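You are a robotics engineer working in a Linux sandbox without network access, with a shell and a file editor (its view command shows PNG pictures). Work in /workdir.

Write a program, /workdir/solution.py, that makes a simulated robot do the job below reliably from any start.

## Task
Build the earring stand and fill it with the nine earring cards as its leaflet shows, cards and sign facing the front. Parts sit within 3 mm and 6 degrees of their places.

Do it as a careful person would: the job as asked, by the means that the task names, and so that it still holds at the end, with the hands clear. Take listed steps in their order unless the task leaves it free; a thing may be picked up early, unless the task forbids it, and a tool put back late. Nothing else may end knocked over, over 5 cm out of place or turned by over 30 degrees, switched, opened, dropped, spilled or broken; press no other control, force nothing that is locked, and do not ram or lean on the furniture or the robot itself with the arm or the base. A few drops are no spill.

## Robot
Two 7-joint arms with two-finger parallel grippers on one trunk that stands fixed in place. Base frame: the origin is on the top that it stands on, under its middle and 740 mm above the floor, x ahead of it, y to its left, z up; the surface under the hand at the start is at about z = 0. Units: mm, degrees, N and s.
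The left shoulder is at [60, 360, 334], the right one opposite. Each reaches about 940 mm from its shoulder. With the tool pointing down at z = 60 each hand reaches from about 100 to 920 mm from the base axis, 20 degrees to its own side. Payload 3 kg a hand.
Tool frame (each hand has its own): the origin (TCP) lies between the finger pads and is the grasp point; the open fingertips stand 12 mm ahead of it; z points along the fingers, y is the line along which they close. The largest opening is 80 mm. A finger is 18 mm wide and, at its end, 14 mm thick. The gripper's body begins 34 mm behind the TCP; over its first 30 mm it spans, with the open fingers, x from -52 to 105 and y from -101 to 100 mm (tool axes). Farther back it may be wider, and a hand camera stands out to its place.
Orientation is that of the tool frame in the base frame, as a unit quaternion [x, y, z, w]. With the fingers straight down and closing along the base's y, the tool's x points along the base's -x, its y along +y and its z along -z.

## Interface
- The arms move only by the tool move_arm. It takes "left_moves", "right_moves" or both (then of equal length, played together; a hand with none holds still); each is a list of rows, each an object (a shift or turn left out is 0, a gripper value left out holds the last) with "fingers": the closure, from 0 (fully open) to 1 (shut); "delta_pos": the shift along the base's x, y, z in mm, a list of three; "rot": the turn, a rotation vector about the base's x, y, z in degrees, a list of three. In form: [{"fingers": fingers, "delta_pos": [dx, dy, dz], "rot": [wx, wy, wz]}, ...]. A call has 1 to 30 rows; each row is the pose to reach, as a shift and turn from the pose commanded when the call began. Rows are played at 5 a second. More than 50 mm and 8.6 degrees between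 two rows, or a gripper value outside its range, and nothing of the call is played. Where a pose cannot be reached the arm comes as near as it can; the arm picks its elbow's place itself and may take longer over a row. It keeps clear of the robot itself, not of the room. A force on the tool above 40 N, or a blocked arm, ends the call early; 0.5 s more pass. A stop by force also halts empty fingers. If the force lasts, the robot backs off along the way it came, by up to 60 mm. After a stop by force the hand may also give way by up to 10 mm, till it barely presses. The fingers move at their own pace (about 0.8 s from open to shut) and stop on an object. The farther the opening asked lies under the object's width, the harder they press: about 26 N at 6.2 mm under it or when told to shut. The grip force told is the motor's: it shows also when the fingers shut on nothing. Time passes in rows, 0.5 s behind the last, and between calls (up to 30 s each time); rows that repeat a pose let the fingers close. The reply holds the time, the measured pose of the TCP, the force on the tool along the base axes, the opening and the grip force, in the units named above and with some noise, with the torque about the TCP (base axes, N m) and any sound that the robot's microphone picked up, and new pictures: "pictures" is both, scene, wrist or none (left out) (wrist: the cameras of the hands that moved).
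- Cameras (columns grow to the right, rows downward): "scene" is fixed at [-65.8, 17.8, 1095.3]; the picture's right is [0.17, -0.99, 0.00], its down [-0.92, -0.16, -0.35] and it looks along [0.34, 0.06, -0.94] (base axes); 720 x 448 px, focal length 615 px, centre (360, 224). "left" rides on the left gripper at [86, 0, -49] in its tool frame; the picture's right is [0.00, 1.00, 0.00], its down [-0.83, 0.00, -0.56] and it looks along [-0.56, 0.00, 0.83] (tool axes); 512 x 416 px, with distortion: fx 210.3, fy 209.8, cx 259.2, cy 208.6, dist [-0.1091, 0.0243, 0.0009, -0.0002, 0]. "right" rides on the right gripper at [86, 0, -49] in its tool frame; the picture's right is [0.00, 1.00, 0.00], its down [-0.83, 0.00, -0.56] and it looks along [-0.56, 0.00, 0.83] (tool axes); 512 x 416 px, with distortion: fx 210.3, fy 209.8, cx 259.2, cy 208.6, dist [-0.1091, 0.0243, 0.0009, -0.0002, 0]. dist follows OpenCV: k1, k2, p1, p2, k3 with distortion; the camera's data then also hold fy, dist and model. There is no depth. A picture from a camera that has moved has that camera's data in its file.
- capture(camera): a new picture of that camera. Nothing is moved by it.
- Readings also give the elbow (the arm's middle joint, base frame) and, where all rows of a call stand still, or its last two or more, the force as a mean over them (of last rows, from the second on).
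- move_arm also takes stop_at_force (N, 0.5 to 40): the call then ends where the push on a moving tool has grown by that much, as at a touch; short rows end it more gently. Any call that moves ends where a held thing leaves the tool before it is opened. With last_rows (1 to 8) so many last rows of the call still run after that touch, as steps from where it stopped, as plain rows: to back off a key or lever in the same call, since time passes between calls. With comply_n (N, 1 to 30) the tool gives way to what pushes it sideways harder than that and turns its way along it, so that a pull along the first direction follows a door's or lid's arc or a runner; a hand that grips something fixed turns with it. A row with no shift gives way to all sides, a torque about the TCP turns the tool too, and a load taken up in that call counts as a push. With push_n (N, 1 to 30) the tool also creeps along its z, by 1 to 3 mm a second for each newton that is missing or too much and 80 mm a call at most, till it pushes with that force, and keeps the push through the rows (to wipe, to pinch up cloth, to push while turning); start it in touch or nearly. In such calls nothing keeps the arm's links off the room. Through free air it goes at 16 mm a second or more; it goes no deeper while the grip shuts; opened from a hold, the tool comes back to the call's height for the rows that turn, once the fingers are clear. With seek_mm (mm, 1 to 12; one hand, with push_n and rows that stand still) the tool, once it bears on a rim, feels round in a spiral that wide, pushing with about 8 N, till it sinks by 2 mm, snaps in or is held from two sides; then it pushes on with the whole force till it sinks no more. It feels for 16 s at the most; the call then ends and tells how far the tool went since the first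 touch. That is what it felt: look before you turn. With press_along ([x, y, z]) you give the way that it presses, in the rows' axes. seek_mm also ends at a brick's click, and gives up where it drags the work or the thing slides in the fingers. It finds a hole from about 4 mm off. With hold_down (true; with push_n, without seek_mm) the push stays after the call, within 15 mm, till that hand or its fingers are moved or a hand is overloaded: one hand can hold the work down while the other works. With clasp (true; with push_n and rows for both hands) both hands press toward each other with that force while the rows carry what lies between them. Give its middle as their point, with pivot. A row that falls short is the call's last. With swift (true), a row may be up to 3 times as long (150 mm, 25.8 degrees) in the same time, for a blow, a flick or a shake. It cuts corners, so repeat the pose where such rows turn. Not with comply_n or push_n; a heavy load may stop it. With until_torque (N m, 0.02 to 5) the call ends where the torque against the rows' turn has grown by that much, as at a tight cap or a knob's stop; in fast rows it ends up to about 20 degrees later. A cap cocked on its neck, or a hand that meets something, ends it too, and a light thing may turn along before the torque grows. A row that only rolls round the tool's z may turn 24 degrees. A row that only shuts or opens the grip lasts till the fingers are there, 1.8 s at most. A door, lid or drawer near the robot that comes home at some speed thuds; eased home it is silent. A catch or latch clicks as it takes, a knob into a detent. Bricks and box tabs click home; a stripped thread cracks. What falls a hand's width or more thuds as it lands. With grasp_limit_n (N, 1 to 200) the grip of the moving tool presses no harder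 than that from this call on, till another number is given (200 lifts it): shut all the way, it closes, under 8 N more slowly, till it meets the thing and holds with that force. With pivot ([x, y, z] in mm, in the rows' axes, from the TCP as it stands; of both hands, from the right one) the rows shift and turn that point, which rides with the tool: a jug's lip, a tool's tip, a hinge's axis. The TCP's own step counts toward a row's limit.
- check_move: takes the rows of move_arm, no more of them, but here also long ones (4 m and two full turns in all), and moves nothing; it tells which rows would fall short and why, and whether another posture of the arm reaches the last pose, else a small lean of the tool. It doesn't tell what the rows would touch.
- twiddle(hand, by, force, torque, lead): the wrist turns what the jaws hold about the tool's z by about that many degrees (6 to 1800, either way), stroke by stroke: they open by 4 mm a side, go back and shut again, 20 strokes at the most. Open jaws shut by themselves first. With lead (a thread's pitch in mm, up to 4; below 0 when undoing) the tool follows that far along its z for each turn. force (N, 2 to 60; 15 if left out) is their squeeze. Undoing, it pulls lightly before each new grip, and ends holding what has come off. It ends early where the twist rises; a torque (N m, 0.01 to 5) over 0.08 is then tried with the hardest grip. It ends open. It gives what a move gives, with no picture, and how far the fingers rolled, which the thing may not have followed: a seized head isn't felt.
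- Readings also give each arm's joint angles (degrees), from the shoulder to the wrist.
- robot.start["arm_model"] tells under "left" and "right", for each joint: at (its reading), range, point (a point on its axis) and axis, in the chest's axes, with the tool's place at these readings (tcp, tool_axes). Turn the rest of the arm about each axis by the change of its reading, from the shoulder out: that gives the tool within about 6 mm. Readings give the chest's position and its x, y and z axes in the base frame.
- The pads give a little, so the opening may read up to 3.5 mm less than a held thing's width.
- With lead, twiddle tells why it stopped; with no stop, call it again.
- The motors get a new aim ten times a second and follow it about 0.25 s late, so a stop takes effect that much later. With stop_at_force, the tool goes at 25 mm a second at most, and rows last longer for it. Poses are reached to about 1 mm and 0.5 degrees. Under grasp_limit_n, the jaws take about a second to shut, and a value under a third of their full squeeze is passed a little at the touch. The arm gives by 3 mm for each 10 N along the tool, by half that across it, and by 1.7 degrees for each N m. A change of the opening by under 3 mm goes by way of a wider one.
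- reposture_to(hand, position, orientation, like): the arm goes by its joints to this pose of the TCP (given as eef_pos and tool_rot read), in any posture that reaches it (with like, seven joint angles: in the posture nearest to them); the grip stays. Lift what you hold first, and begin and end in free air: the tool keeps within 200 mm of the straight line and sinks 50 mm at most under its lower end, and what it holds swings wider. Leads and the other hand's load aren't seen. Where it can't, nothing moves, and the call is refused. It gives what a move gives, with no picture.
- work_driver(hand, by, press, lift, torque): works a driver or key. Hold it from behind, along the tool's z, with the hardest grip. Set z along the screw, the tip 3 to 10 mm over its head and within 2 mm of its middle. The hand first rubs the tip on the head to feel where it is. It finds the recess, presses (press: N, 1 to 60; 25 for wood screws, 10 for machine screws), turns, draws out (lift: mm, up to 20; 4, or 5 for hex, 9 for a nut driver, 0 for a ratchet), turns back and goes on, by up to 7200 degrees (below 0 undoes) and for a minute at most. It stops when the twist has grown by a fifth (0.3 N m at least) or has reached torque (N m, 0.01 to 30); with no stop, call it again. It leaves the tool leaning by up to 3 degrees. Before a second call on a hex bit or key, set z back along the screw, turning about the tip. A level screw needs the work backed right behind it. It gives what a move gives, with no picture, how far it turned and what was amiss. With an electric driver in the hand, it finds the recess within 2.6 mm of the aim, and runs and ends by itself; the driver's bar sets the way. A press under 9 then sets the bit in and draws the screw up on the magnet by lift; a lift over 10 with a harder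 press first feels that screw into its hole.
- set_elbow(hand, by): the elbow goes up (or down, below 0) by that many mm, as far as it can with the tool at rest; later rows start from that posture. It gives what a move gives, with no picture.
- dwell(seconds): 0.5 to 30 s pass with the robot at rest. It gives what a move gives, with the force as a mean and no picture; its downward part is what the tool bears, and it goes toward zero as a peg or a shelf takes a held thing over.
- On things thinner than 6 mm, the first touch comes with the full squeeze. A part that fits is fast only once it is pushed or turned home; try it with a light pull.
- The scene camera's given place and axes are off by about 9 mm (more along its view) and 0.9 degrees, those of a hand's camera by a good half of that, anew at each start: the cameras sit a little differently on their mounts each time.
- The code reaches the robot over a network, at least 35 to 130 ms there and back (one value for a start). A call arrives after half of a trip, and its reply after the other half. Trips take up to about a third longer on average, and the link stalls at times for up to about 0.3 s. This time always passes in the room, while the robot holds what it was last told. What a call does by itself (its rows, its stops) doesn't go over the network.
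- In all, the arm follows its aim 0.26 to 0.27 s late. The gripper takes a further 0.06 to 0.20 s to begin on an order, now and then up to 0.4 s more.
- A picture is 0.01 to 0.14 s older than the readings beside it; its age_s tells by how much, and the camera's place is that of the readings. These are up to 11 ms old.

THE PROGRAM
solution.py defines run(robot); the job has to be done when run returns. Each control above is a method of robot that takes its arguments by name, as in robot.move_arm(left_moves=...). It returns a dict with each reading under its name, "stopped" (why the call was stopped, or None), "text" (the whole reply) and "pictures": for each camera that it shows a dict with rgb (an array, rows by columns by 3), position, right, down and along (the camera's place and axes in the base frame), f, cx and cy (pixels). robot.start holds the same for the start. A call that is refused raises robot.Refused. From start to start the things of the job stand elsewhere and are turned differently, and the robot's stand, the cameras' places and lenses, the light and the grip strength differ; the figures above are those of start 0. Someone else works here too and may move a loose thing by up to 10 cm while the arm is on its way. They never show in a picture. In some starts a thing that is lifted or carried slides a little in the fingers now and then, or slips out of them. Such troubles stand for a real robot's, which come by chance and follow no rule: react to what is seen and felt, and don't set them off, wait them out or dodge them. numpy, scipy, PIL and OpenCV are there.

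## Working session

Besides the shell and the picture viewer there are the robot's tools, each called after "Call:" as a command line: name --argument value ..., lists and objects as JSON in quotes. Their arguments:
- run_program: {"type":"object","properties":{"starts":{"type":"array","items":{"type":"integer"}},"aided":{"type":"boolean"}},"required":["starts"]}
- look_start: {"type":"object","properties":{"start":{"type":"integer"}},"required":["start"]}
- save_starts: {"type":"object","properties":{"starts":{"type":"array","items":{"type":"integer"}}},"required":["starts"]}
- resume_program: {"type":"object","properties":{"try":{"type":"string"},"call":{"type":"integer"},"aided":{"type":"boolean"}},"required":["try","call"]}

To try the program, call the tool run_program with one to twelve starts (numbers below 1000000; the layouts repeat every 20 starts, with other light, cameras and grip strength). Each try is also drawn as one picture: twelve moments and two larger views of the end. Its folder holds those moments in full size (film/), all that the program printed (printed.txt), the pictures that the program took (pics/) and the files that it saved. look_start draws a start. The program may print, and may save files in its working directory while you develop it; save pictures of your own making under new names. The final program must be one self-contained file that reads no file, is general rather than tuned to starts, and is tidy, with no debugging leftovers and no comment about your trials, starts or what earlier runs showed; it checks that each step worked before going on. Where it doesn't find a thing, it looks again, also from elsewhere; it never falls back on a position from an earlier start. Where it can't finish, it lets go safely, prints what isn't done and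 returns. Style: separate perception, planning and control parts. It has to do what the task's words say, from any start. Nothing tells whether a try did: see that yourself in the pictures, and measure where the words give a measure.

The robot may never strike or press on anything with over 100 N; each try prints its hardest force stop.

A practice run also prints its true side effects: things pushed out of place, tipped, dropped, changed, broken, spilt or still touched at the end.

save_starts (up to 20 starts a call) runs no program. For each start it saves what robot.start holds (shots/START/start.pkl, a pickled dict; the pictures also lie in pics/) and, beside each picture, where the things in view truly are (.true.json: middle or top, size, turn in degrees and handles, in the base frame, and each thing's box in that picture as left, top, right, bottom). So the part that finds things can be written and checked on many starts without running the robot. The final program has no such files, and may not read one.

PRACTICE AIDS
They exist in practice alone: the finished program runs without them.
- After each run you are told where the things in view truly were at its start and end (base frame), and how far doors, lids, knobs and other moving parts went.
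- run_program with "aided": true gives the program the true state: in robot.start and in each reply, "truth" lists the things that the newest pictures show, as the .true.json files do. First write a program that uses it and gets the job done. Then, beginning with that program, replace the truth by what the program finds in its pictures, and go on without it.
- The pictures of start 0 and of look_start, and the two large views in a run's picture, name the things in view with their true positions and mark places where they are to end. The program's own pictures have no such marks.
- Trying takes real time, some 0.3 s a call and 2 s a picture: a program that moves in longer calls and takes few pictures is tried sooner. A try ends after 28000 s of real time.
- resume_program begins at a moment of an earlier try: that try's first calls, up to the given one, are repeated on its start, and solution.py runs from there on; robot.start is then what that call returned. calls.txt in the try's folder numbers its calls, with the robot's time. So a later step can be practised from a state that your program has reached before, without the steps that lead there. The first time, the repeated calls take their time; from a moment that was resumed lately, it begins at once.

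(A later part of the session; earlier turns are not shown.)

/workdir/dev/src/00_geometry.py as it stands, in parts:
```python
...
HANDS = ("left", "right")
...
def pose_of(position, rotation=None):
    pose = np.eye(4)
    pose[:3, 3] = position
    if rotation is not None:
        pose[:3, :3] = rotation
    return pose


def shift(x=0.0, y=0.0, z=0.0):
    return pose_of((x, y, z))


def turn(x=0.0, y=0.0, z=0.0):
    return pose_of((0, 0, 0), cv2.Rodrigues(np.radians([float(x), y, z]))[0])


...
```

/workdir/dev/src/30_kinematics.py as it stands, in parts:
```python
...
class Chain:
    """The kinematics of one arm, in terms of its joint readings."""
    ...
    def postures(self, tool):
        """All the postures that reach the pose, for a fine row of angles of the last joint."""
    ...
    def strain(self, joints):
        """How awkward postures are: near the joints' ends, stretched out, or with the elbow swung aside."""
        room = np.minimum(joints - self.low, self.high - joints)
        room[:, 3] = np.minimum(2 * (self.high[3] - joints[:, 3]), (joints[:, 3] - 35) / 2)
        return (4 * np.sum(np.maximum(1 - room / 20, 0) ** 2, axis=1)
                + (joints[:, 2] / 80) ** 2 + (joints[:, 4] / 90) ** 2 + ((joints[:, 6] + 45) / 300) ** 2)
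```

```bash
cd /workdir; cat dev/src/30_kinematics.py; cat dev/xlib.py; cat dev/layouts.py; cat dev/mont.py; cat dev/cal0.py
```

```text
# ======================================================================================================
# Planning
# ======================================================================================================

UPPER_ARM = np.array([82.5, 0.0, 316.0])
FOREARM = np.array([-82.5, 0.0, 384.0])
WRIST_OFFSET = 88.0
TOOL_LENGTH = 207.0


def spin(axis, degrees):
    """Rotation matrices about y (axis 1) or z (axis 2)."""
    cos, sin = np.cos(np.radians(degrees)), np.sin(np.radians(degrees))
    i, j = (axis + 1) % 3, (axis + 2) % 3
    matrices = np.zeros((len(degrees), 3, 3))
    matrices[:, axis, axis] = 1
    matrices[:, i, i], matrices[:, i, j], matrices[:, j, i], matrices[:, j, j] = cos, -sin, sin, cos
    return matrices


class Chain:
    """The kinematics of one arm, in terms of its joint readings."""

    def __init__(self, model, chest):
        self.shoulder = np.add(model["point"][0], chest)
        self.signs = np.array([np.sign(model["axis"][0][2]), 1.0] * 4)[:7]
        self.low, self.high = np.array(model["range"], float).T

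    def frames(self, joints):
        q = np.reshape(joints, (-1, 7)) * self.signs
        first = spin(2, q[:, 0])
        upper = first @ spin(1, q[:, 1]) @ spin(2, q[:, 2])
        fore = upper @ spin(1, q[:, 3])
        last = fore @ spin(2, q[:, 4]) @ spin(1, q[:, 5])
        elbow = self.shoulder + upper @ UPPER_ARM
        wrist = elbow + fore @ FOREARM
        tool = np.tile(np.eye(4), (len(q), 1, 1))
        tool[:, :3, :3] = last @ spin(2, q[:, 6])
        tool[:, :3, 3] = wrist + last @ (-WRIST_OFFSET, 0, TOOL_LENGTH)
        return first, upper, fore, last, elbow, wrist, tool

    def tools(self, joints):
        return self.frames(joints)[-1]

    def balls(self, joints):
        """Balls (x, y, z, radius) that fill the moving links, from the shoulder to the flange."""
        first, upper, fore, last, elbow, wrist, _ = self.frames(joints)
        balls = [(self.shoulder + first @ (0, y, 0), 68) for y in (-62, 62)]
        balls += [(self.shoulder + upper @ (0, 0, z), r) for z, r in ((80, 85), (160, 66), (240, 66))]
        balls += [(elbow + upper @ (0, y, 0), 63) for y in (-52, 52)]
        balls += [(wrist + fore @ (0, 0, -z), 64) for z in (300, 220)]
        balls += [(wrist + fore @ (0, 0, -z) + last @ (0, y, 0), 52) for z in (140, 70) for y in (-55, 55)]
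        balls += [(wrist + last @ (0, y, 0), 55) for y in (-72, 0, 72)]
        balls += [(wrist + last @ (-WRIST_OFFSET, 0, z), r) for z, r in ((-35, 52), (20, 52), (65, 56))]
        return np.stack([np.c_[middle, np.full(len(middle), radius)] for middle, radius in balls], 1)

    def foot(self):
        """Balls that fill the column under the shoulder."""
        x, y, _ = self.shoulder
        return np.array([(x - 15, y, 20, 95), (x, y, 110, 68), (x, y, 190, 68), (x, y, 260, 80)], float)

    def postures(self, tool):
        """All the postures that reach the pose, for a fine row of angles of the last joint."""
        q7 = np.arange(self.low[6], self.high[6], 2.0) * self.signs[6]
        last = tool[:3, :3] @ spin(2, -q7)
        reach = tool[:3, 3] - last @ (-WRIST_OFFSET, 0, TOOL_LENGTH) - self.shoulder
        a, b = np.linalg.norm(UPPER_ARM), np.linalg.norm(FOREARM)
        with np.errstate(invalid="ignore"):
            q4 = np.degrees(np.arccos((dot(reach, reach) - a * a - b * b) / (2 * a * b))
                            + np.arcsin(UPPER_ARM[0] / a) - np.arcsin(FOREARM[0] / b))
            in_fore = spin(1, -q4) @ UPPER_ARM + FOREARM
            in_last = np.einsum("nij,ni->nj", last, reach)
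            swing = np.degrees(np.arccos(in_fore[:, 2] / np.hypot(in_last[:, 0], in_last[:, 2])))
        found = []
        for side in (1, -1):
            q6 = side * swing - np.degrees(np.arctan2(in_last[:, 0], in_last[:, 2]))
            rolled = np.einsum("nij,nj->ni", spin(1, q6), in_last) * np.sign(in_fore[:, :1])
            q5 = -np.degrees(np.arctan2(rolled[:, 1], rolled[:, 0]))
            upper = last @ spin(1, -q6) @ spin(2, -q5) @ spin(1, -q4)
            for lean in (1, -1):
                q1 = np.degrees(np.arctan2(lean * upper[:, 1, 2], lean * upper[:, 0, 2]))
                q2 = lean * np.degrees(np.arccos(np.clip(upper[:, 2, 2], -1, 1)))
                q3 = np.degrees(np.arctan2(lean * upper[:, 2, 1], -lean * upper[:, 2, 0]))
                found.append(np.stack([q1, q2, q3, q4, q5, q6, q7], 1) * self.signs)
        found = np.concatenate(found)
        return found[np.all((found > self.low + 1) & (found < self.high - 1), axis=1)]

    def strain(self, joints):
        """How awkward postures are: near the joints' ends, stretched out, or with the elbow swung aside."""
        room = np.minimum(joints - self.low, self.high - joints)
        room[:, 3] = np.minimum(2 * (self.high[3] - joints[:, 3]), (joints[:, 3] - 35) / 2)
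        return (4 * np.sum(np.maximum(1 - room / 20, 0) ** 2, axis=1)
                + (joints[:, 2] / 80) ** 2 + (joints[:, 4] / 90) ** 2 + ((joints[:, 6] + 45) / 300) ** 2)
import numpy as np, cv2, pickle, os, sys
from scipy.spatial.transform import Rotation as Rot
DOWN=np.diag([-1.,1,-1])
def Rz(d): return Rot.from_euler('z',d,degrees=True).as_matrix()
def Ry(d): return Rot.from_euler('y',d,degrees=True).as_matrix()
def Rx(d): return Rot.from_euler('x',d,degrees=True).as_matrix()
CAM=np.array([86.,0,-49.5])
class X:
    def __init__(s,robot):
        s.r=robot; s.last=robot.start
        s.p={h:np.array(robot.start[h+'_eef_pos'],float) for h in('left','right')}
        s.R={h:Rot.from_quat(robot.start[h+'_tool_rot']).as_matrix() for h in('left','right')}
        s.log=[]
    def meas(s,h): return np.array(s.last[h+'_eef_pos']),Rot.from_quat(s.last[h+'_tool_rot']).as_matrix()
    def go(s,h,p,R=None,f=None,step=40,hold=0,**kw):
        p=np.array(p,float); R=s.R[h] if R is None else R
        d=p-s.p[h]; w=Rot.from_matrix(R@s.R[h].T).as_rotvec(degrees=True)
        n=int(max(1,np.ceil(np.linalg.norm(d)/step),np.ceil(np.linalg.norm(w)/8)))
        if n+hold>30:
            s.go(h,s.p[h]+d/2,Rot.from_rotvec(w/2,degrees=True).as_matrix()@s.R[h],f,step)
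            return s.go(h,p,R,f,step,hold,**kw)
        rows=[]
        for i in list(range(1,n+1))+[n]*hold:
            r={'delta_pos':(d*i/n).tolist(),'rot':(w*i/n).tolist()}
            if f is not None: r['fingers']=f
            rows.append(r)
        s.last=s.r.move_arm(**{h+'_moves':rows},**kw)
        s.p[h],s.R[h]=p,R
        mp,mR=s.meas(h)
        print(h,'to',p.round(1),'err',(mp-p).round(2),Rot.from_matrix(mR@R.T).as_rotvec(degrees=True).round(2),'F',s.last[h+'_wrist_force'],'w',s.last[h+'_width'],'q',s.last[h+'_joint angles'],s.last['stopped'],'t',s.last['t'])
        if s.last['stopped'] or np.linalg.norm(mp-p)>5: s.p[h],s.R[h]=mp,mR; print(s.last['text'])
        return s.last
    def look(s,h,target,dist,yaw,pitch,name=''):
        # pitch: camera depression below horizontal
        R=Rz(yaw)@Ry(pitch-55.8)@DOWN
        a=R@np.array([-.562,0,.827])
        p=np.array(target)-a*dist-R@CAM
        s.go(h,p,R,hold=2)
        return s.snap(h,name)
    def snap(s,h,name=''):
        r=s.r.capture(camera=h)
        s.log.append(dict(name=name,hand=h,pic=r['pictures'][h],read={k:v for k,v in s.last.items() if k!='pictures'},cap={k:v for k,v in r.items() if k!='pictures'}))
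        return r
    def save(s):
        pickle.dump(s.log,open('log.pkl','wb'))
import json,pickle,numpy as np
def truth(s):
    seen={}
    for c in ['scene','left','right']:
        d=json.load(open(f'/workdir/shots/{s}/pics/000_{c}.true.json'))
        for t in d['things']:
            seen[(t['name'],tuple(t['centre']))]=t
    return list(seen.values())
if __name__=='__main__':
  for s in range(20):
    T=truth(s); d=pickle.load(open(f'shots/{s}/start.pkl','rb'))
    g=lambda n:[(int(t['centre'][0]),int(t['centre'][1]),int(t['yaw'])) for t in T if n in t['name']]
    print(s,'cheek',g('cheek'),'rail',g('rail'),'sign',g('earring sign'))
    print('    pink',g('pink'),'nyellow',len(g('yellow')),'ndaisy',len(g('daisy')),'tilt',set(t['tilt'] for t in T if 'card' in t['name']), 'z',set(t['foot_top_z'][0] for t in T))
    print('    L',d['left_eef_pos'],d['left_tool_rot'],'R',d['right_eef_pos'],'cam',d['pictures']['scene']['position'],d['pictures']['scene']['f'], d['arm_model']['left']['point'][0],d['arm_model']['right']['point'][0],d['chest position'])
    p=d['pictures']['left'];print('    ',{k:v for k,v in p.items() if k in('f','fy','cx','cy','dist','along')}, np.round(np.array(p['position'])-d['left_eef_pos'],1))
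import sys,pickle,cv2,numpy as np
def mont(ims,cols,out):
    ims=list(ims)
    H=max(i.shape[0] for i in ims);W=max(i.shape[1] for i in ims)
    ims=[cv2.copyMakeBorder(i,0,H-i.shape[0],0,W-i.shape[1],0) for i in ims]
    while len(ims)%cols: ims.append(ims[0]*0)
    cv2.imwrite(out,np.vstack([np.hstack(ims[i:i+cols]) for i in range(0,len(ims),cols)]))
if __name__=='__main__':
    L=pickle.load(open(sys.argv[1]+'/log.pkl','rb')); sc=float(sys.argv[2]); cols=int(sys.argv[3])
    ims=[]
    for i in map(int,sys.argv[4:]):
        im=L[i]['pic']['rgb'][::-1,::-1,::-1][66:]
        im=cv2.resize(im,None,fx=sc,fy=sc,interpolation=cv2.INTER_CUBIC); cv2.putText(im,f"{i} {L[i]['name']}",(5,20),0,.6,(0,255,255),1); ims.append(im)
    mont(ims,cols,'/workdir/view/a.png')
import pickle,cv2,numpy as np,sys
from scipy.spatial.transform import Rotation as Rot
from scipy.optimize import least_squares
from scipy.ndimage import map_coordinates
np.set_printoptions(suppress=True,precision=3,linewidth=200)
def T(p,R):
    M=np.eye(4);M[:3,:3]=R;M[:3,3]=p;return M
def D(v): return T(v[:3],Rot.from_rotvec(v[3:6],degrees=True).as_matrix())
NOM=T([86,0,-49.3],Rot.from_euler('xyz',[-34.23,0,90],degrees=True).as_matrix())
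def camT(e,mode):
    p=e['pic'];h=e['hand'];C=Rot.from_matrix(np.array([p['right'],p['down'],p['along']]).T).as_matrix()
    if mode=='cam': return T(p['position'],C)
    if mode=='eef': return T(e['read'][h+'_eef_pos'],Rot.from_quat(e['read'][h+'_tool_rot']).as_matrix())@NOM
    if mode=='mix': return T(e['read'][h+'_eef_pos'],C@NOM[:3,:3].T)@NOM
def proj(p,C,X):
    Y=(X-C[:3,3])@C[:3,:3];x=Y[:,0]/Y[:,2];y=Y[:,1]/Y[:,2];k1,k2,p1,p2,_=p['dist'];r=x*x+y*y;g=1+k1*r+k2*r*r
    return np.stack([(x*g+2*p1*x*y+p2*(r+2*x*x))*p['f']+p['cx'],(y*g+p1*(r+2*y*y)+2*p2*x*y)*p['fy']+p['cy']],1)
def base_pts(d):
    x0,x1,w,h,sy,sw,s0,s1,hx,hy,hr=d
    P=[];U=[]
    def rect(a,b,c,e,n,m):
        c4=np.array([[a,c,h],[b,c,h],[b,e,h],[a,e,h]])
        for i in range(4):
            k=(n,m)[i%2];t=((np.arange(k)+1)/(k+1))[:,None];P.append(c4[i]+(c4[(i+1)%4]-c4[i])*t);u=c4[(i+1)%4]-c4[i];U.append(np.tile(u/np.linalg.norm(u),(k,1)))
    rect(x0,x1,-w,w,30,40)
    for s in(-1,1):
        rect(s0,s1,s*sy-sw,s*sy+sw,25,1)
        a=np.arange(16)*np.pi/8;P.append(np.stack([hx+hr*np.cos(a),s*hy+hr*np.sin(a),a*0+h],1));U.append(np.stack([-np.sin(a),np.cos(a),a*0],1))
    return np.vstack(P),np.vstack(U)
def search(im,uv,n,R):
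    s=np.arange(-R-1,R+1.01,.5);t=np.stack([-n[:,1],n[:,0]],1);pr=0
    for o in(-1,0,1):
        q=(uv[:,None]+n[:,None]*s[None,:,None]+o*t[:,None]).astype('f');pr=pr+cv2.remap(im,q[...,0],q[...,1],cv2.INTER_CUBIC)/3
    g=np.linalg.norm(pr[:,2:]-pr[:,:-2],axis=2);s=s[1:-1];k=g[:,1:-1].argmax(1)+1;i=np.arange(len(k));a,b,c=g[i,k-1],g[i,k],g[i,k+1]
    return s[k]+.25*(a-c)/np.minimum(a-2*b+c,-1e-6),(b>4)&(b>=a)&(b>=c)
if __name__=='__main__':
  L=pickle.load(open('runs/006_start0/log.pkl','rb'))
  V=[L[i] for i in (0,1,2,3,4,5,6,7,8,16,17,27,28,29)]
  for mode in ('cam','eef','mix'):
    x=np.r_[np.zeros(6),0,8,0,0,0,0,330,78,0,0, -85,85,115,22,97,3.6,-58,43,70,60,6.5, 0,0,0,0]
    def model(x,e,n=None):
        P,U=base_pts(x[16:27]);B=D([x[12],x[13],0,0,0,x[14]]);C=camT(e,mode)@D(x[:6] if e['hand']=='left' else x[6:12])
        W=P@B[:3,:3].T+B[:3,3];uv=proj(e['pic'],C,W)+x[27:29]
        return uv,W,U@B[:3,:3].T,C
    for it,R in enumerate((7,4,3,3,2,2)):
        M=[]
        for e in V:
            uv,W,U,C=model(x,e);t=proj(e['pic'],C,W+U*.1)+x[27:29]-uv;t/=np.linalg.norm(t,axis=1)[:,None];n=np.stack([-t[:,1],t[:,0]],1)
            d,ok=search(e['pic']['rgb'].astype('f'),uv,n,R)
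            ok&=(uv[:,0]>8)&(uv[:,0]<504)&(uv[:,1]>8)&((uv[:,1]<250)|((uv[:,1]<330)&(abs(uv[:,0]-262)<60)))
            if R>6: ok[140:]=False
            if R<5:
                out=np.cross(U,[0,0,1]);ok[:140]&=(np.sum(out*(C[:3,3]-W),1)<0)[:140]
            M.append((uv+n*d[:,None],n,ok))
        x0=x.copy()
        def res(x,split=False):
            r=[(np.sum((model(x,e)[0]-q)*n,1)+x[29+(e['hand']=='right')])[ok] for e,(q,n,ok) in zip(V,M)]
            if split: return r
            return np.concatenate(r+[x[:12]/np.tile([10,10,10,1,1,1],2)*.3,[x[16]+x[17]],(x-x0)[15:]*(.05 if R<5 else 3 if R>6 else .5),x[27:]*(10 if R>3 else .1)])
        x=least_squares(res,x,loss='cauchy',f_scale=R/6).x
    print(mode,x[:6],x[6:12],x[12:15],'\n',x[16:27],x[27:]);print([ (len(r),round(float(1.48*np.median(abs(r))),2)) for r in res(x,True)])
    np.save(f'dev/cal_{mode}.npy',x)
```

View /workdir/start0/pics/000_scene.png

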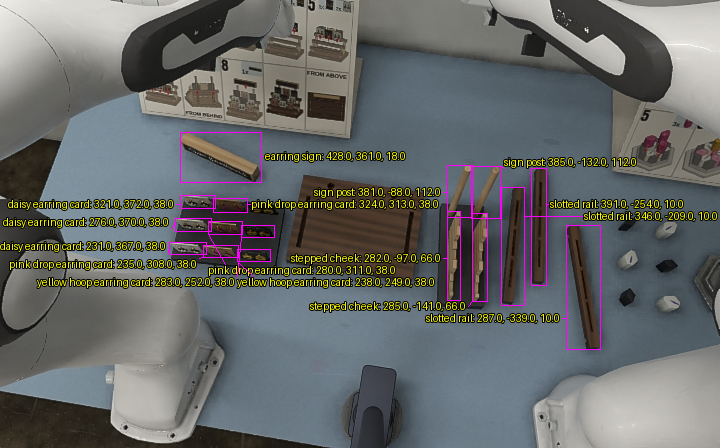

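```bash
cd /workdir; python3 dev/mont.py runs/006_start0 1 3 0 3 9 12 17 27; cat solution.py | head -60
```

```text
"""Builds the earring stand and fills it with its nine cards, as the leaflet shows.

The file has five parts: geometry, the shapes of the kit and of the robot, perception, planning and control.
The job at the end ties them together. Lengths are in mm, angles in degrees, poses are 4 x 4 matrices.
"""
import itertools
from dataclasses import dataclass, field

import cv2
import numpy as np
from scipy.spatial.transform import Rotation

HANDS = ("left", "right")
OTHER = {"left": "right", "right": "left"}


class Trouble(Exception):
    """A step did not work out."""


# ======================================================================================================
# Geometry
# ======================================================================================================

def pose_of(position, rotation=None):
    pose = np.eye(4)
    pose[:3, 3] = position
    if rotation is not None:
        pose[:3, :3] = rotation
    return pose


def shift(x=0.0, y=0.0, z=0.0):
    return pose_of((x, y, z))


def turn(x=0.0, y=0.0, z=0.0):
    return pose_of((0, 0, 0), cv2.Rodrigues(np.radians([float(x), y, z]))[0])


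def motion(six):
    """The pose for a shift and a rotation vector."""
    return shift(*six[:3]) @ turn(*six[3:])


def six_of(pose):
    return np.r_[pose[:3, 3], Rotation.from_matrix(pose[:3, :3]).as_rotvec(degrees=True)]


def inverse(pose):
    return pose_of(-pose[:3, :3].T @ pose[:3, 3], pose[:3, :3].T)


def carry(pose, points):
    return np.asarray(points) @ pose[:3, :3].T + pose[:3, 3]


def apart(a, b):
    """The distance and the angle between two poses."""
    six = six_of(inverse(a) @ b)
```

View /workdir/view/a.png

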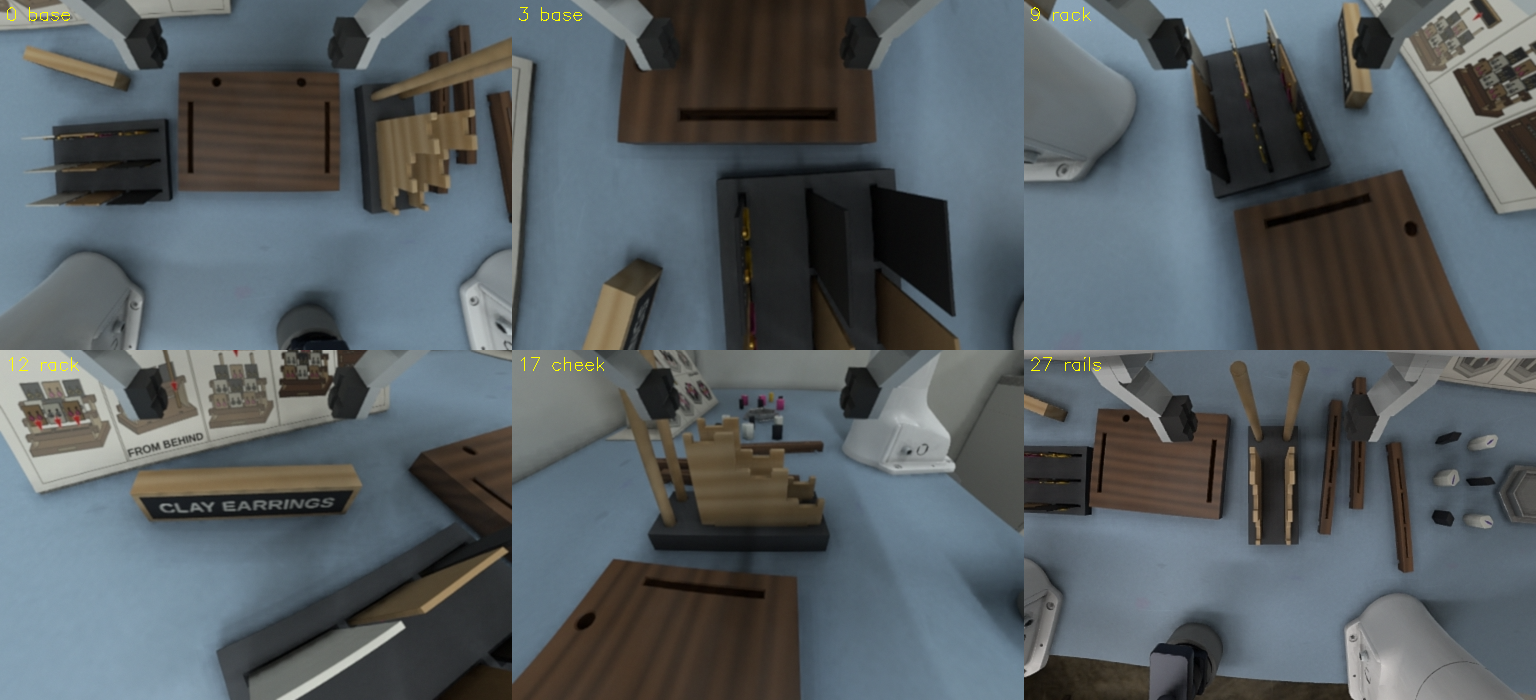

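```bash
cd /workdir; sed -n '/^def run/,$p' solution.py; cut -c1-170 runs/008_start0/printed.txt | head -80; ls runs/008_start0 runs/008_start0/pics | head -20; python3 dev/mont.py runs/006_start0 1 3 19 20 21 22 23 24
```

```text
def run(robot):
    S=robot.start; ch={h:Chain(S['arm_model'][h],S['chest position']) for h in HANDS}
    st={'r':S}
    def meas(h): return pose_of(st['r'][h+'_eef_pos'],Rotation.from_quat(st['r'][h+'_tool_rot']).as_matrix())
    def err(h,T): M=meas(h); return np.r_[M[:3,3]-T[:3,3],Rotation.from_matrix(M[:3,:3]@T[:3,:3].T).as_rotvec(degrees=True)]
    def rep(h,T):
        Q=ch[h].postures(T); q=Q[ch[h].strain(Q).argmin()]; t=st['r']['t'];t0=time.time();q0=np.array(st['r'][h+'_joint angles'])
        try: st['r']=robot.reposture_to(hand=h,position=T[:3,3].tolist(),orientation=Rotation.from_matrix(T[:3,:3]).as_quat().tolist(),like=q.tolist())
        except robot.Refused as e: print('REFUSED',e); return
        print('rep',T[:3,3],q,'dq',np.array(st['r'][h+'_joint angles'])-q,err(h,T),'move',abs(q-q0).max().round(),'dt',round(st['r']['t']-t,1),round(time.time()-t0,1),st['r']['stopped'])
    def mv(h,T,n=1,hold=0,gain=1,**k):
        e=-err(h,T)*gain
        st['r']=robot.move_arm(**{h+'_moves':[{'delta_pos':(e[:3]*min(i,n)/n).tolist(),'rot':(e[3:]*min(i,n)/n).tolist()} for i in range(1,n+1+hold)]},**k)
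        print('   mv',e,'->',err(h,T),st['r']['stopped'] or '')
    D=turn(y=180)
    rep('right',shift(420,-400,350)@D); print(st['r']['text'][-400:])
    r=robot.check_move(left_moves=[{'delta_pos':[-100,0,-100]},{'delta_pos':[-300,60,-200]}]); print(r)
    for x,y,yaw in((330,100,0),(330,30,-90),(330,150,90),(400,100,-180)):
        T=shift(x,y,300)@turn(z=yaw)@D
        rep('left',T)
        for i in range(3): mv('left',T)
        for dz,n in((-40,3),(-50,2),(-55,2),(-58,2)): mv('left',shift(z=dz)@T,n)
        mv('left',shift(z=-78)@T,10,stop_at_force=5)
        st['r']=robot.dwell(seconds=1.0);print('   dwell',err('left',shift(z=-78)@T))
    rep('left',shift(290,420,250)@turn(x=-25)@turn(z=90)@D)
    rep('left',shift(290,420,250)@turn(x=-25)@turn(z=-90)@D)
    rep('left',shift(275,420,150)@turn(y=-7)@turn(x=-25)@turn(z=-90)@D)
    rep('left',shift(275,420,150)@turn(y=-7)@turn(x=-15)@turn(z=-90)@D)
    rep('left',shift(275,420,250)@turn(z=-90)@D)
    rep('left',shift(200,700,250)@turn(z=-90)@D)
rep [ 420. -400.  350.] [ -7.7  -34.16   1.22 148.78   0.76  65.38  -7.  ] dq [ 0.5   0.06 -0.52 -0.08 -0.16  0.12  0.  ] [-0.1  -0.4  -0.3   0.23  0.11  0.  ] move 33.0 
]
right_eef_pos: [419.9, -400.4, 349.7]
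right_tool_rot: [0.0, 1.0, 0.002, -0.001]
right_wrist_force: [-0.1, 0.0, -0.5]
right_torque: [0.02, -0.01, -0.01]
right_width: 79.8
right_grasp_force: 0.1
right_joint angles: [-7.2, -34.1, 0.7, 148.7, 0.6, 65.5, -7.0]
right_elbow: [-49.6, -343.8, 640.8]
chest position: [-0.2, -0.0, 334.2]
chest axes: [[1.0, -0.0002, 0.0], [0.0002, 1.0, 0.0], [0.0, 0.0, 1.0]]
{'stopped': None, 'text': "left hand would fall short: row 2 (row 2: the arm would meet the robot's body; short by 143.0 mm and 0.0 degrees; no clear posture reaches the 
rep [330. 100. 300.] [ 41.9  -28.54   1.96 152.19   1.12  56.34  43.  ] dq [-0.6  -0.06  0.64  0.11  0.18 -0.04 -0.1 ] [-0.1   0.1  -0.2   0.11 -0.11  0.  ] move 37.0 dt 
   mv [ 0.1  -0.1   0.2  -0.11  0.11 -0.  ] -> [ 0.2  0.1 -0.2  0.   0.   0. ] 
   mv [-0.2 -0.1  0.2 -0.  -0.  -0. ] -> [ 0.1  0.1 -0.2  0.   0.   0. ] 
   mv [-0.1 -0.1  0.2 -0.  -0.  -0. ] -> [ 0.2 -0.8  0.9  0.   0.   0. ] 
   mv [ -0.2   0.8 -40.9  -0.   -0.   -0. ] -> [ 1.1  0.5 -0.8  0.   0.   0. ] 
   mv [-1.1 -0.5 -9.2 -0.  -0.  -0. ] -> [ 0.1 -0.5 -0.1  0.   0.   0. ] 
   mv [-0.1  0.5 -4.9 -0.  -0.  -0. ] -> [-0.5  0.6 -0.1  0.   0.   0. ] 
   mv [ 0.5 -0.6 -2.9 -0.  -0.  -0. ] -> [-1.1 -0.7  0.3  0.   0.   0. ] 
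   mv [  1.1   0.7 -20.3  -0.   -0.   -0. ] -> [ 0.6 -0.2  0.4  0.   0.   0. ] 
   dwell [ 0.7 -0.2  0.6  0.   0.   0. ]
rep [330.  30. 300.] [ 51.7  -18.73  -0.97 143.77  -0.38  54.96 -39.  ] dq [ 0.4  -0.17 -0.33  0.13 -0.22 -0.06  0.3 ] [-0.3   0.3   0.2   0.   -0.16 -0.  ] move 82.0 dt 
   mv [ 0.3  -0.3  -0.2  -0.    0.16  0.  ] -> [ 0.   -0.7   0.1   0.   -0.16  0.16] 
   mv [-0.    0.7  -0.1  -0.    0.16 -0.16] -> [-0.5   0.1   0.1  -0.08  0.4  -0.4 ] 
   mv [ 0.5  -0.1  -0.1   0.08 -0.4   0.4 ] -> [-0.5   0.2   0.1   0.   -0.16  0.16] 
   mv [  0.5   -0.2  -40.1   -0.     0.16  -0.16] -> [ 0.6   0.2  -1.2   0.   -0.16  0.16] 
   mv [-0.6  -0.2  -8.8  -0.    0.16 -0.16] -> [ 0.6  -0.6   0.5   0.   -0.16  0.16] 
   mv [-0.6   0.6  -5.5  -0.    0.16 -0.16] -> [-0.2   0.3  -0.4  -0.08  0.4  -0.4 ] 
   mv [ 0.2  -0.3  -2.6   0.08 -0.4   0.4 ] -> [ 0.5   0.3  -0.1   0.   -0.16  0.16] 
   mv [ -0.5   -0.3  -19.9   -0.     0.16  -0.16] -> [-0.4   0.4   1.3   0.   -0.16  0.16] 
   dwell [-0.4   0.4   1.4   0.   -0.16  0.16]
rep [330. 150. 300.] [ -6.78 -46.91  42.23 155.34  32.3   66.73 101.  ] dq [-1.82 -1.29  1.47 -0.14  1.5   1.07 -1.2 ] [-0.2   0.2   0.2  -0.   -0.    0.16] move 140.0 dt
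   mv [ 0.2  -0.2  -0.2   0.    0.   -0.16] -> [-0.2  0.1  0.2 -0.   0.   0. ] 
   mv [ 0.2 -0.1 -0.2  0.  -0.  -0. ] -> [ 0.7   0.2  -1.   -0.   -0.    0.16] 
   mv [-0.7  -0.2   1.    0.    0.   -0.16] -> [-0.1  -1.    0.2  -0.    0.   -0.49] 
   mv [  0.1    1.   -40.2    0.    -0.     0.49] -> [ 0.3  1.   0.7 -0.   0.   0. ] 
   mv [ -0.3  -1.  -10.7   0.   -0.   -0. ] -> [ 0.1   0.1   0.   -0.   -0.    0.16] 
   mv [-0.1  -0.1  -5.    0.    0.   -0.16] -> [-1.1   0.   -0.2  -0.   -0.    0.16] 
   mv [ 1.1  -0.   -2.8   0.    0.   -0.16] -> [ 0.6   0.    0.4  -0.   -0.    0.16] 
   mv [ -0.6   -0.   -20.4    0.     0.    -0.16] -> [ 0.2 -0.3 -1.  -0.   0.  -0.4] 
   dwell [ 0.2 -0.4 -0.8 -0.   0.  -0.4]
rep [400. 100. 300.] [  36.05  -18.43    1.31  143.49    0.5    54.94 -143.  ] dq [-0.65 -0.07  0.59  0.01  0.3   0.06  0.  ] [-0.1   0.1  -0.3   0.    0.11  0.23] move 2
   mv [ 0.1  -0.1   0.3  -0.   -0.11 -0.23] -> [-0.2  -0.1  -0.2  -0.    0.11 -0.34] 
   mv [ 0.2   0.1   0.2   0.   -0.11  0.34] -> [ 0.4   0.    0.9   0.11 -0.23 -0.  ] 
   mv [-0.4  -0.   -0.9  -0.11  0.23  0.  ] -> [ 0.4   0.2  -1.    0.11 -0.23 -0.  ] 
   mv [ -0.4   -0.2  -39.    -0.11   0.23   0.  ] -> [-1.3   0.6   0.3  -0.11  0.23 -0.  ] 
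   mv [  1.3   -0.6  -10.3    0.11  -0.23   0.  ] -> [ 0.7  -1.    0.6  -0.11  0.23 -0.  ] 
   mv [-0.7   1.   -5.6   0.11 -0.23  0.  ] -> [-0.4   0.   -0.2   0.   -0.34 -0.  ] 
   mv [ 0.4  -0.   -2.8  -0.    0.34  0.  ] -> [ 0.6   0.    0.3  -0.11  0.23 -0.  ] 
   mv [ -0.6   -0.   -20.3    0.11  -0.23   0.  ] -> [-0.6   0.6  -0.3   0.   -0.23 -0.  ] 
   dwell [-0.6   0.6  -0.2   0.   -0.23 -0.  ]
rep [290. 420. 250.] [-89.52 -75.61  53.88 165.32  57.3  108.91  13.  ] dq [-1.88 -2.59  1.12 -0.22  1.    2.39 -1.6 ] [ 0.3   0.4  -0.4   0.09 -0.25 -0.03] move 156.0 dt
rep [290. 420. 250.] [ -86.74  -72.28   52.15  165.74   55.9   105.51 -165.  ] dq [ 5.54  5.58 -3.85  0.76 -2.9  -5.91  4.  ] [ 0.1  -0.4   0.2   0.09  0.13  0.22] move 1
Traceback (most recent call last):
  File "solution.py", line 271, in run
    rep('left',shift(275,420,150)@turn(y=-7)@turn(x=-25)@turn(z=-90)@D)
    ~~~^^^^^^^^^^^^^^^^^^^^^^^^^^^^^^^^^^^^^^^^^^^^^^^^^^^^^^^^^^^^^^^^
  File "solution.py", line 251, in rep
    Q=ch[h].postures(T); q=Q[ch[h].strain(Q).argmin()]; t=st['r']['t'];t0=time.time();q0=np.array(st['r'][h+'_joint angles'])
                             ~~~~~~~~~~~~~~~~~~~~~~^^
ValueError: attempt to get argmin of an empty sequence
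runs/008_start0:
calls.txt
film
film.png
pics
printed.txt
solution.py

runs/008_start0/pics:
000_left.json
000_left.png
000_right.json
000_right.png
000_scene.json
000_scene.png
```

View /workdir/view/a.png

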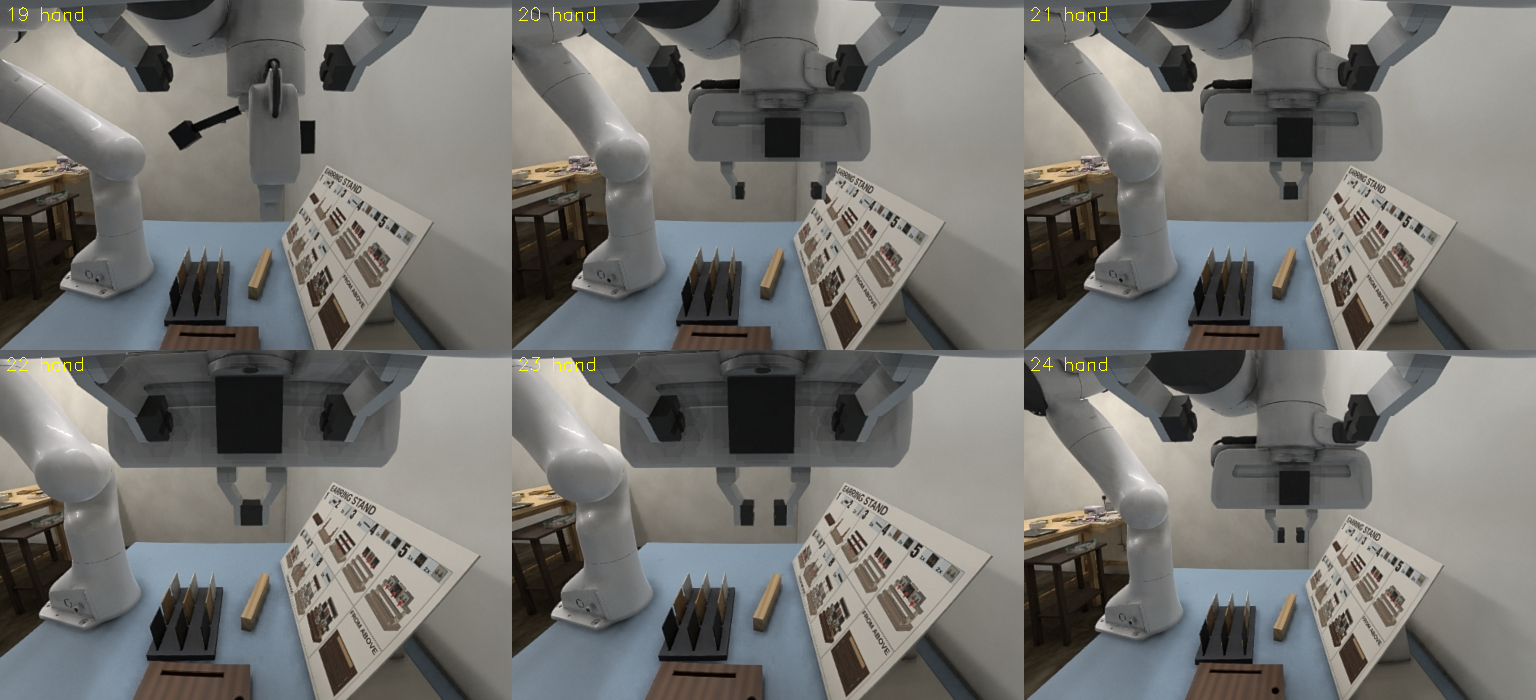

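```bash
cd /workdir; cat dev/src/00_geometry.py dev/src/30_kinematics.py > solution.py; cat >> solution.py <<'EOF'

import time
def run(robot):
    np.set_printoptions(suppress=True,precision=2,linewidth=200)
    out=open('exp.txt','w')
    def P(*a): print(*a,file=out,flush=True)
    S=robot.start; ch={h:Chain(S['arm_model'][h],S['chest position']) for h in HANDS}
    st={'r':S}
    def meas(h): return pose_of(st['r'][h+'_eef_pos'],Rotation.from_quat(st['r'][h+'_tool_rot']).as_matrix())
    def err(h,T): M=meas(h); return np.r_[M[:3,3]-T[:3,3],Rotation.from_matrix(M[:3,:3]@T[:3,:3].T).as_rotvec(degrees=True)]
    def rep(h,T,like=None):
        Q=ch[h].postures(T); q=Q[ch[h].strain(Q).argmin()] if like is None else np.array(like); t=st['r']['t']
        try: st['r']=robot.reposture_to(hand=h,position=T[:3,3].tolist(),orientation=Rotation.from_matrix(T[:3,:3]).as_quat().tolist(),like=q.tolist())
        except robot.Refused as e: P('REFUSED',e); return
        P('rep',T[:3,3],err(h,T),'dt',round(st['r']['t']-t,1),st['r']['stopped'])
    h='left'; D=turn(y=180); T=shift(330,100,300)@D
    def mv(rows,**k):
        t=st['r']['t'];st['r']=robot.move_arm(left_moves=[{'delta_pos':list(map(float,r))} for r in rows],**k); return round(st['r']['t']-t,1)
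    rep('right',shift(420,-400,350)@D)
    rep(h,T)
    for i in range(4): st['r']=robot.dwell(seconds=1.0);P('dwell',err(h,T),st['r']['left_joint angles'])
    for i in range(6): mv([(0,0,0)]);P('zero',err(h,T),st['r']['left_joint angles'])
    c=np.zeros(3)
    for d in [(0,.2,0)]*10+[(0,-.2,0)]*10:
        c+=d; mv([d]); P('ramp',c,err(h,shift(*c)@T),st['r']['left_joint angles'])
    for i in range(4): st['r']=robot.dwell(seconds=2.0);P('dwell',err(h,T),st['r']['left_joint angles'])
    for d in [(0,0,-3)]*6:
        c+=d; mv([d]); P('down',c,err(h,shift(*c)@T))
    for d in [(0,0,-3)]*6:
        c+=d; mv([d]*6); P('down hold',c,err(h,shift(*c)@T))
    for d in [(0,0,-3)]*6:
        c+=d; mv([np.array(d)*(i+1)/8 for i in range(8)]); P('down slow',c,err(h,shift(*c)@T))
    for d in [(0,0,-3)]*6:
        c+=d; mv([np.array(d)*(i+1)/3 for i in range(3)],stop_at_force=5); P('down guard',c,err(h,shift(*c)@T))
    for d in [(0,0,0),(.3,0,0),(0,.3,0),(0,-.5,0),(-.6,0,0),(1,1,0),(0,0,-3),(0,0,-3),(0,0,-10),(0,0,-10),(0,0,5),(.4,0,-5)]:
        c+=d; rep(h,shift(*c)@T,st['r']['left_joint angles'])
EOF
```

```text
(no output)
```

Call:
run_program --starts '[0]' --aided true

```text
start 0: the program ran to its end; ended at 85 s after 72 calls; force stops 0; side effects: none; picture: runs/009_start0/film.png
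truly, at the start (base frame, mm): stepped cheek middle [282.0, -97.0, 66.0], turned -85.0 degrees; sign post middle [381.0, -88.0, 112.0], turned -85.0 degrees; stepped cheek middle [285.0, -141.0, 66.0], turned -85.0 degrees; sign post middle [385.0, -132.0, 112.0], turned -85.0 degrees; slotted rail middle [346.0, -209.0, 10.0], turned -1.0 degrees; slotted rail middle [391.0, -254.0, 10.0], turned 2.0 degrees; slotted rail middle [287.0, -339.0, 10.0], turned 11.0 degrees; earring sign middle [428.0, 361.0, 18.0], turned -107.0 degrees; pink drop earring card middle [235.0, 308.0, 38.0], turned -87.0 degrees; daisy earring card middle [231.0, 367.0, 38.0], turned -87.0 degrees; pink drop earring card middle [280.0, 311.0, 38.0], turned -87.0 degrees; daisy earring card middle [276.0, 370.0, 38.0], turned -87.0 degrees; yellow hoop earring card middle [238.0, 249.0, 38.0], turned -87.0 degrees; daisy earring card middle [321.0, 372.0, 38.0], turned -87.0 degrees; yellow hoop earring card middle [283.0, 252.0, 38.0], turned -87.0 degrees; pink drop earring card middle [324.0, 313.0, 38.0], turned -87.0 degrees
truly, at the end (base frame, mm): stepped cheek middle [282.0, -97.0, 66.0], turned -85.0 degrees; sign post middle [381.0, -88.0, 112.0], turned -85.0 degrees; stepped cheek middle [285.0, -141.0, 66.0], turned -85.0 degrees; sign post middle [385.0, -132.0, 112.0], turned -85.0 degrees; slotted rail middle [346.0, -209.0, 10.0], turned -1.0 degrees; slotted rail middle [391.0, -254.0, 10.0], turned 2.0 degrees; slotted rail middle [287.0, -339.0, 10.0], turned 11.0 degrees; earring sign middle [428.0, 361.0, 18.0], turned -107.0 degrees; pink drop earring card middle [235.0, 308.0, 38.0], turned -87.0 degrees; daisy earring card middle [231.0, 367.0, 38.0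], turned -87.0 degrees; yellow hoop earring card middle [238.0, 249.0, 38.0], turned -87.0 degrees; daisy earring card middle [321.0, 372.0, 38.0], turned -87.0 degrees; pink drop earring card middle [324.0, 313.0, 38.0], turned -87.0 degrees; yellow hoop earring card middle [328.0, 254.0, 38.0], turned -87.0 degrees; earring stand base middle [330.0, 80.0, 13.0], turned -90.0 degrees; parts block middle [307.0, -117.0, 13.0], turned -85.0 degrees
```

```bash
cd /workdir; cat $(ls -d runs/* | tail -1)/exp.txt
```

```text
rep [ 420. -400.  350.] [ 0.6   1.3   0.4  -0.11 -0.23  0.11] dt 2.5 None
rep [330. 100. 300.] [ 0.2   0.1  -0.4   0.   -0.11  0.  ] dt 1.7 None
dwell [0.  0.3 0.6 0.  0.  0. ] [41.2, -28.6, 2.6, 152.2, 1.5, 56.5, 42.7]
dwell [0.  0.3 0.6 0.  0.  0. ] [41.2, -28.6, 2.6, 152.2, 1.5, 56.5, 42.7]
dwell [0.  0.3 0.6 0.  0.  0. ] [41.2, -28.6, 2.6, 152.2, 1.5, 56.5, 42.7]
dwell [0.  0.3 0.6 0.  0.  0. ] [41.2, -28.6, 2.6, 152.2, 1.5, 56.5, 42.7]
zero [0.  0.3 0.6 0.  0.  0. ] [41.2, -28.6, 2.6, 152.2, 1.5, 56.5, 42.7]
zero [0.  0.3 0.6 0.  0.  0. ] [41.2, -28.6, 2.6, 152.2, 1.5, 56.5, 42.7]
zero [0.  0.3 0.6 0.  0.  0. ] [41.2, -28.6, 2.6, 152.2, 1.5, 56.5, 42.7]
zero [0.  0.3 0.6 0.  0.  0. ] [41.2, -28.6, 2.6, 152.2, 1.5, 56.5, 42.7]
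zero [0.  0.3 0.6 0.  0.  0. ] [41.2, -28.6, 2.6, 152.2, 1.5, 56.5, 42.7]
zero [0.  0.3 0.6 0.  0.  0. ] [41.2, -28.6, 2.6, 152.2, 1.5, 56.5, 42.7]
ramp [0.  0.2 0. ] [0.  0.1 0.6 0.  0.  0. ] [41.2, -28.6, 2.6, 152.2, 1.5, 56.5, 42.7]
ramp [0.  0.4 0. ] [ 0.  -0.1  0.6  0.   0.   0. ] [41.2, -28.6, 2.6, 152.2, 1.5, 56.5, 42.7]
ramp [0.  0.6 0. ] [ 0.  -0.3  0.6  0.   0.   0. ] [41.2, -28.6, 2.6, 152.2, 1.5, 56.5, 42.7]
ramp [0.  0.8 0. ] [-0.3  0.5  0.3  0.   0.   0. ] [41.2, -28.8, 2.6, 152.3, 1.5, 56.5, 42.6]
ramp [0. 1. 0.] [-0.2  0.2  0.3  0.   0.   0. ] [41.2, -28.8, 2.6, 152.3, 1.5, 56.5, 42.6]
ramp [0.  1.2 0. ] [-0.2  0.   0.3  0.   0.   0. ] [41.2, -28.8, 2.6, 152.3, 1.5, 56.5, 42.6]
ramp [0.  1.4 0. ] [-0.2 -0.2  0.3  0.   0.   0. ] [41.2, -28.8, 2.6, 152.3, 1.5, 56.5, 42.6]
ramp [0.  1.6 0. ] [-0.3 -0.5 -0.8  0.   0.   0. ] [41.2, -28.7, 2.6, 152.4, 1.5, 56.3, 42.6]
ramp [0.  1.8 0. ] [-0.3 -0.7 -0.7  0.   0.   0. ] [41.2, -28.7, 2.6, 152.4, 1.5, 56.3, 42.6]
ramp [0. 2. 0.] [-0.2 -1.   0.4  0.   0.   0. ] [41.2, -28.8, 2.6, 152.3, 1.5, 56.5, 42.6]
ramp [0.  1.8 0. ] [-0.2 -0.8  0.3  0.   0.   0. ] [41.2, -28.8, 2.6, 152.3, 1.5, 56.5, 42.6]
ramp [0.  1.6 0. ] [-0.2 -0.6  0.3  0.   0.   0. ] [41.2, -28.8, 2.6, 152.3, 1.5, 56.5, 42.6]
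ramp [0.  1.4 0. ] [-0.2 -0.4  0.3  0.   0.   0. ] [41.2, -28.8, 2.6, 152.3, 1.5, 56.5, 42.6]
ramp [0.  1.2 0. ] [-0.2 -0.2  0.3  0.   0.   0. ] [41.2, -28.8, 2.6, 152.3, 1.5, 56.5, 42.6]
ramp [0. 1. 0.] [-0.2  0.   0.3  0.   0.   0. ] [41.2, -28.8, 2.6, 152.3, 1.5, 56.5, 42.6]
ramp [0.  0.8 0. ] [-0.2  0.2  0.3  0.   0.   0. ] [41.2, -28.8, 2.6, 152.3, 1.5, 56.5, 42.6]
ramp [0.  0.6 0. ] [-0.2  0.4  0.3  0.   0.   0. ] [41.2, -28.8, 2.6, 152.3, 1.5, 56.5, 42.6]
ramp [0.  0.4 0. ] [-0.2  0.6  0.3  0.   0.   0. ] [41.2, -28.8, 2.6, 152.3, 1.5, 56.5, 42.6]
ramp [0.  0.2 0. ] [-0.2  0.8  0.3  0.   0.   0. ] [41.2, -28.8, 2.6, 152.3, 1.5, 56.5, 42.6]
ramp [0. 0. 0.] [-0.2  1.   0.3  0.   0.   0. ] [41.2, -28.8, 2.6, 152.3, 1.5, 56.5, 42.6]
dwell [-0.2  1.   0.3  0.   0.   0. ] [41.2, -28.8, 2.6, 152.3, 1.5, 56.5, 42.6]
dwell [-0.2  1.   0.3  0.   0.   0. ] [41.2, -28.8, 2.6, 152.3, 1.5, 56.5, 42.6]
dwell [-0.2  1.   0.3  0.   0.   0. ] [41.2, -28.8, 2.6, 152.3, 1.5, 56.5, 42.6]
dwell [-0.2  1.   0.3  0.   0.   0. ] [41.2, -28.8, 2.6, 152.3, 1.5, 56.5, 42.6]
down [ 0.  0. -3.] [ 0.2  0.8 -0.5  0.   0.   0. ]
down [ 0.  0. -6.] [ 0.2 -0.3 -0.5  0.   0.   0. ]
down [ 0.  0. -9.] [ 0.2 -0.4 -0.7  0.   0.   0. ]
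down [  0.   0. -12.] [ 0.3 -0.5  0.1  0.   0.   0. ]
down [  0.   0. -15.] [ 0.6 -0.3  0.3  0.   0.   0. ]
down [  0.   0. -18.] [0.2 0.7 0.2 0.  0.  0. ]
down hold [  0.   0. -21.] [0.3 0.4 0.9 0.  0.  0. ]
down hold [  0.   0. -24.] [0.4 0.4 0.6 0.  0.  0. ]
down hold [  0.   0. -27.] [0.4 0.5 0.2 0.  0.  0. ]
down hold [  0.   0. -30.] [0.2 0.4 0.7 0.  0.  0. ]
down hold [  0.   0. -33.] [0.  0.2 0.5 0.  0.  0. ]
down hold [  0.   0. -36.] [0.1 0.1 0.7 0.  0.  0. ]
down slow [  0.   0. -39.] [0.  0.2 1.2 0.  0.  0. ]
down slow [  0.   0. -42.] [-0.1  0.3  0.9  0.   0.   0. ]
down slow [  0.   0. -45.] [-0.1  0.4 -0.5  0.   0.   0. ]
down slow [  0.   0. -48.] [0.  0.3 0.1 0.  0.  0. ]
down slow [  0.   0. -51.] [-0.2  0.2 -0.3  0.   0.   0. ]
down slow [  0.   0. -54.] [-0.1  1.3 -0.3  0.   0.   0. ]
down guard [  0.   0. -57.] [-0.7  1.1 -0.1  0.   0.   0. ]
down guard [  0.   0. -60.] [ 0.9  0.1 -0.2  0.   0.   0. ]
down guard [  0.   0. -63.] [ 0.  -0.1 -1.   0.   0.   0. ]
down guard [  0.   0. -66.] [-0.3  0.  -0.6  0.   0.   0. ]
down guard [  0.   0. -69.] [-0.6  0.3 -0.2  0.   0.   0. ]
down guard [  0.   0. -72.] [-0.2  0.4  0.2  0.   0.   0. ]
rep [330. 100. 228.] [-0.2  0.5  0.2  0.   0.   0. ] dt 0.8 None
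rep [330.3 100.  228. ] [-0.5  0.5  0.2  0.   0.   0. ] dt 0.8 None
rep [330.3 100.3 228. ] [-0.5  0.2  0.2  0.   0.   0. ] dt 0.8 None
rep [330.3  99.8 228. ] [-0.3 -0.5  0.1  0.   0.   0. ] dt 0.7 None
rep [329.7  99.8 228. ] [ 0.3 -0.4  0.   0.   0.   0. ] dt 0.8 None
rep [330.7 100.8 228. ] [-0.1 -0.2  0.1  0.   0.   0. ] dt 0.8 None
rep [330.7 100.8 225. ] [ 0.1 -0.4 -0.3  0.   0.   0. ] dt 0.8 None
rep [330.7 100.8 222. ] [ 0.4 -0.4  0.1  0.   0.   0. ] dt 0.8 None
rep [330.7 100.8 212. ] [ 0.2  0.4 -0.1  0.   0.   0. ] dt 0.8 None
rep [330.7 100.8 202. ] [0.2 0.1 0.  0.  0.  0. ] dt 0.8 None
rep [330.7 100.8 207. ] [0.3 0.4 0.1 0.  0.  0. ] dt 0.8 None
rep [331.1 100.8 202. ] [-0.4  0.1  0.   0.   0.   0. ] dt 0.8 None
```

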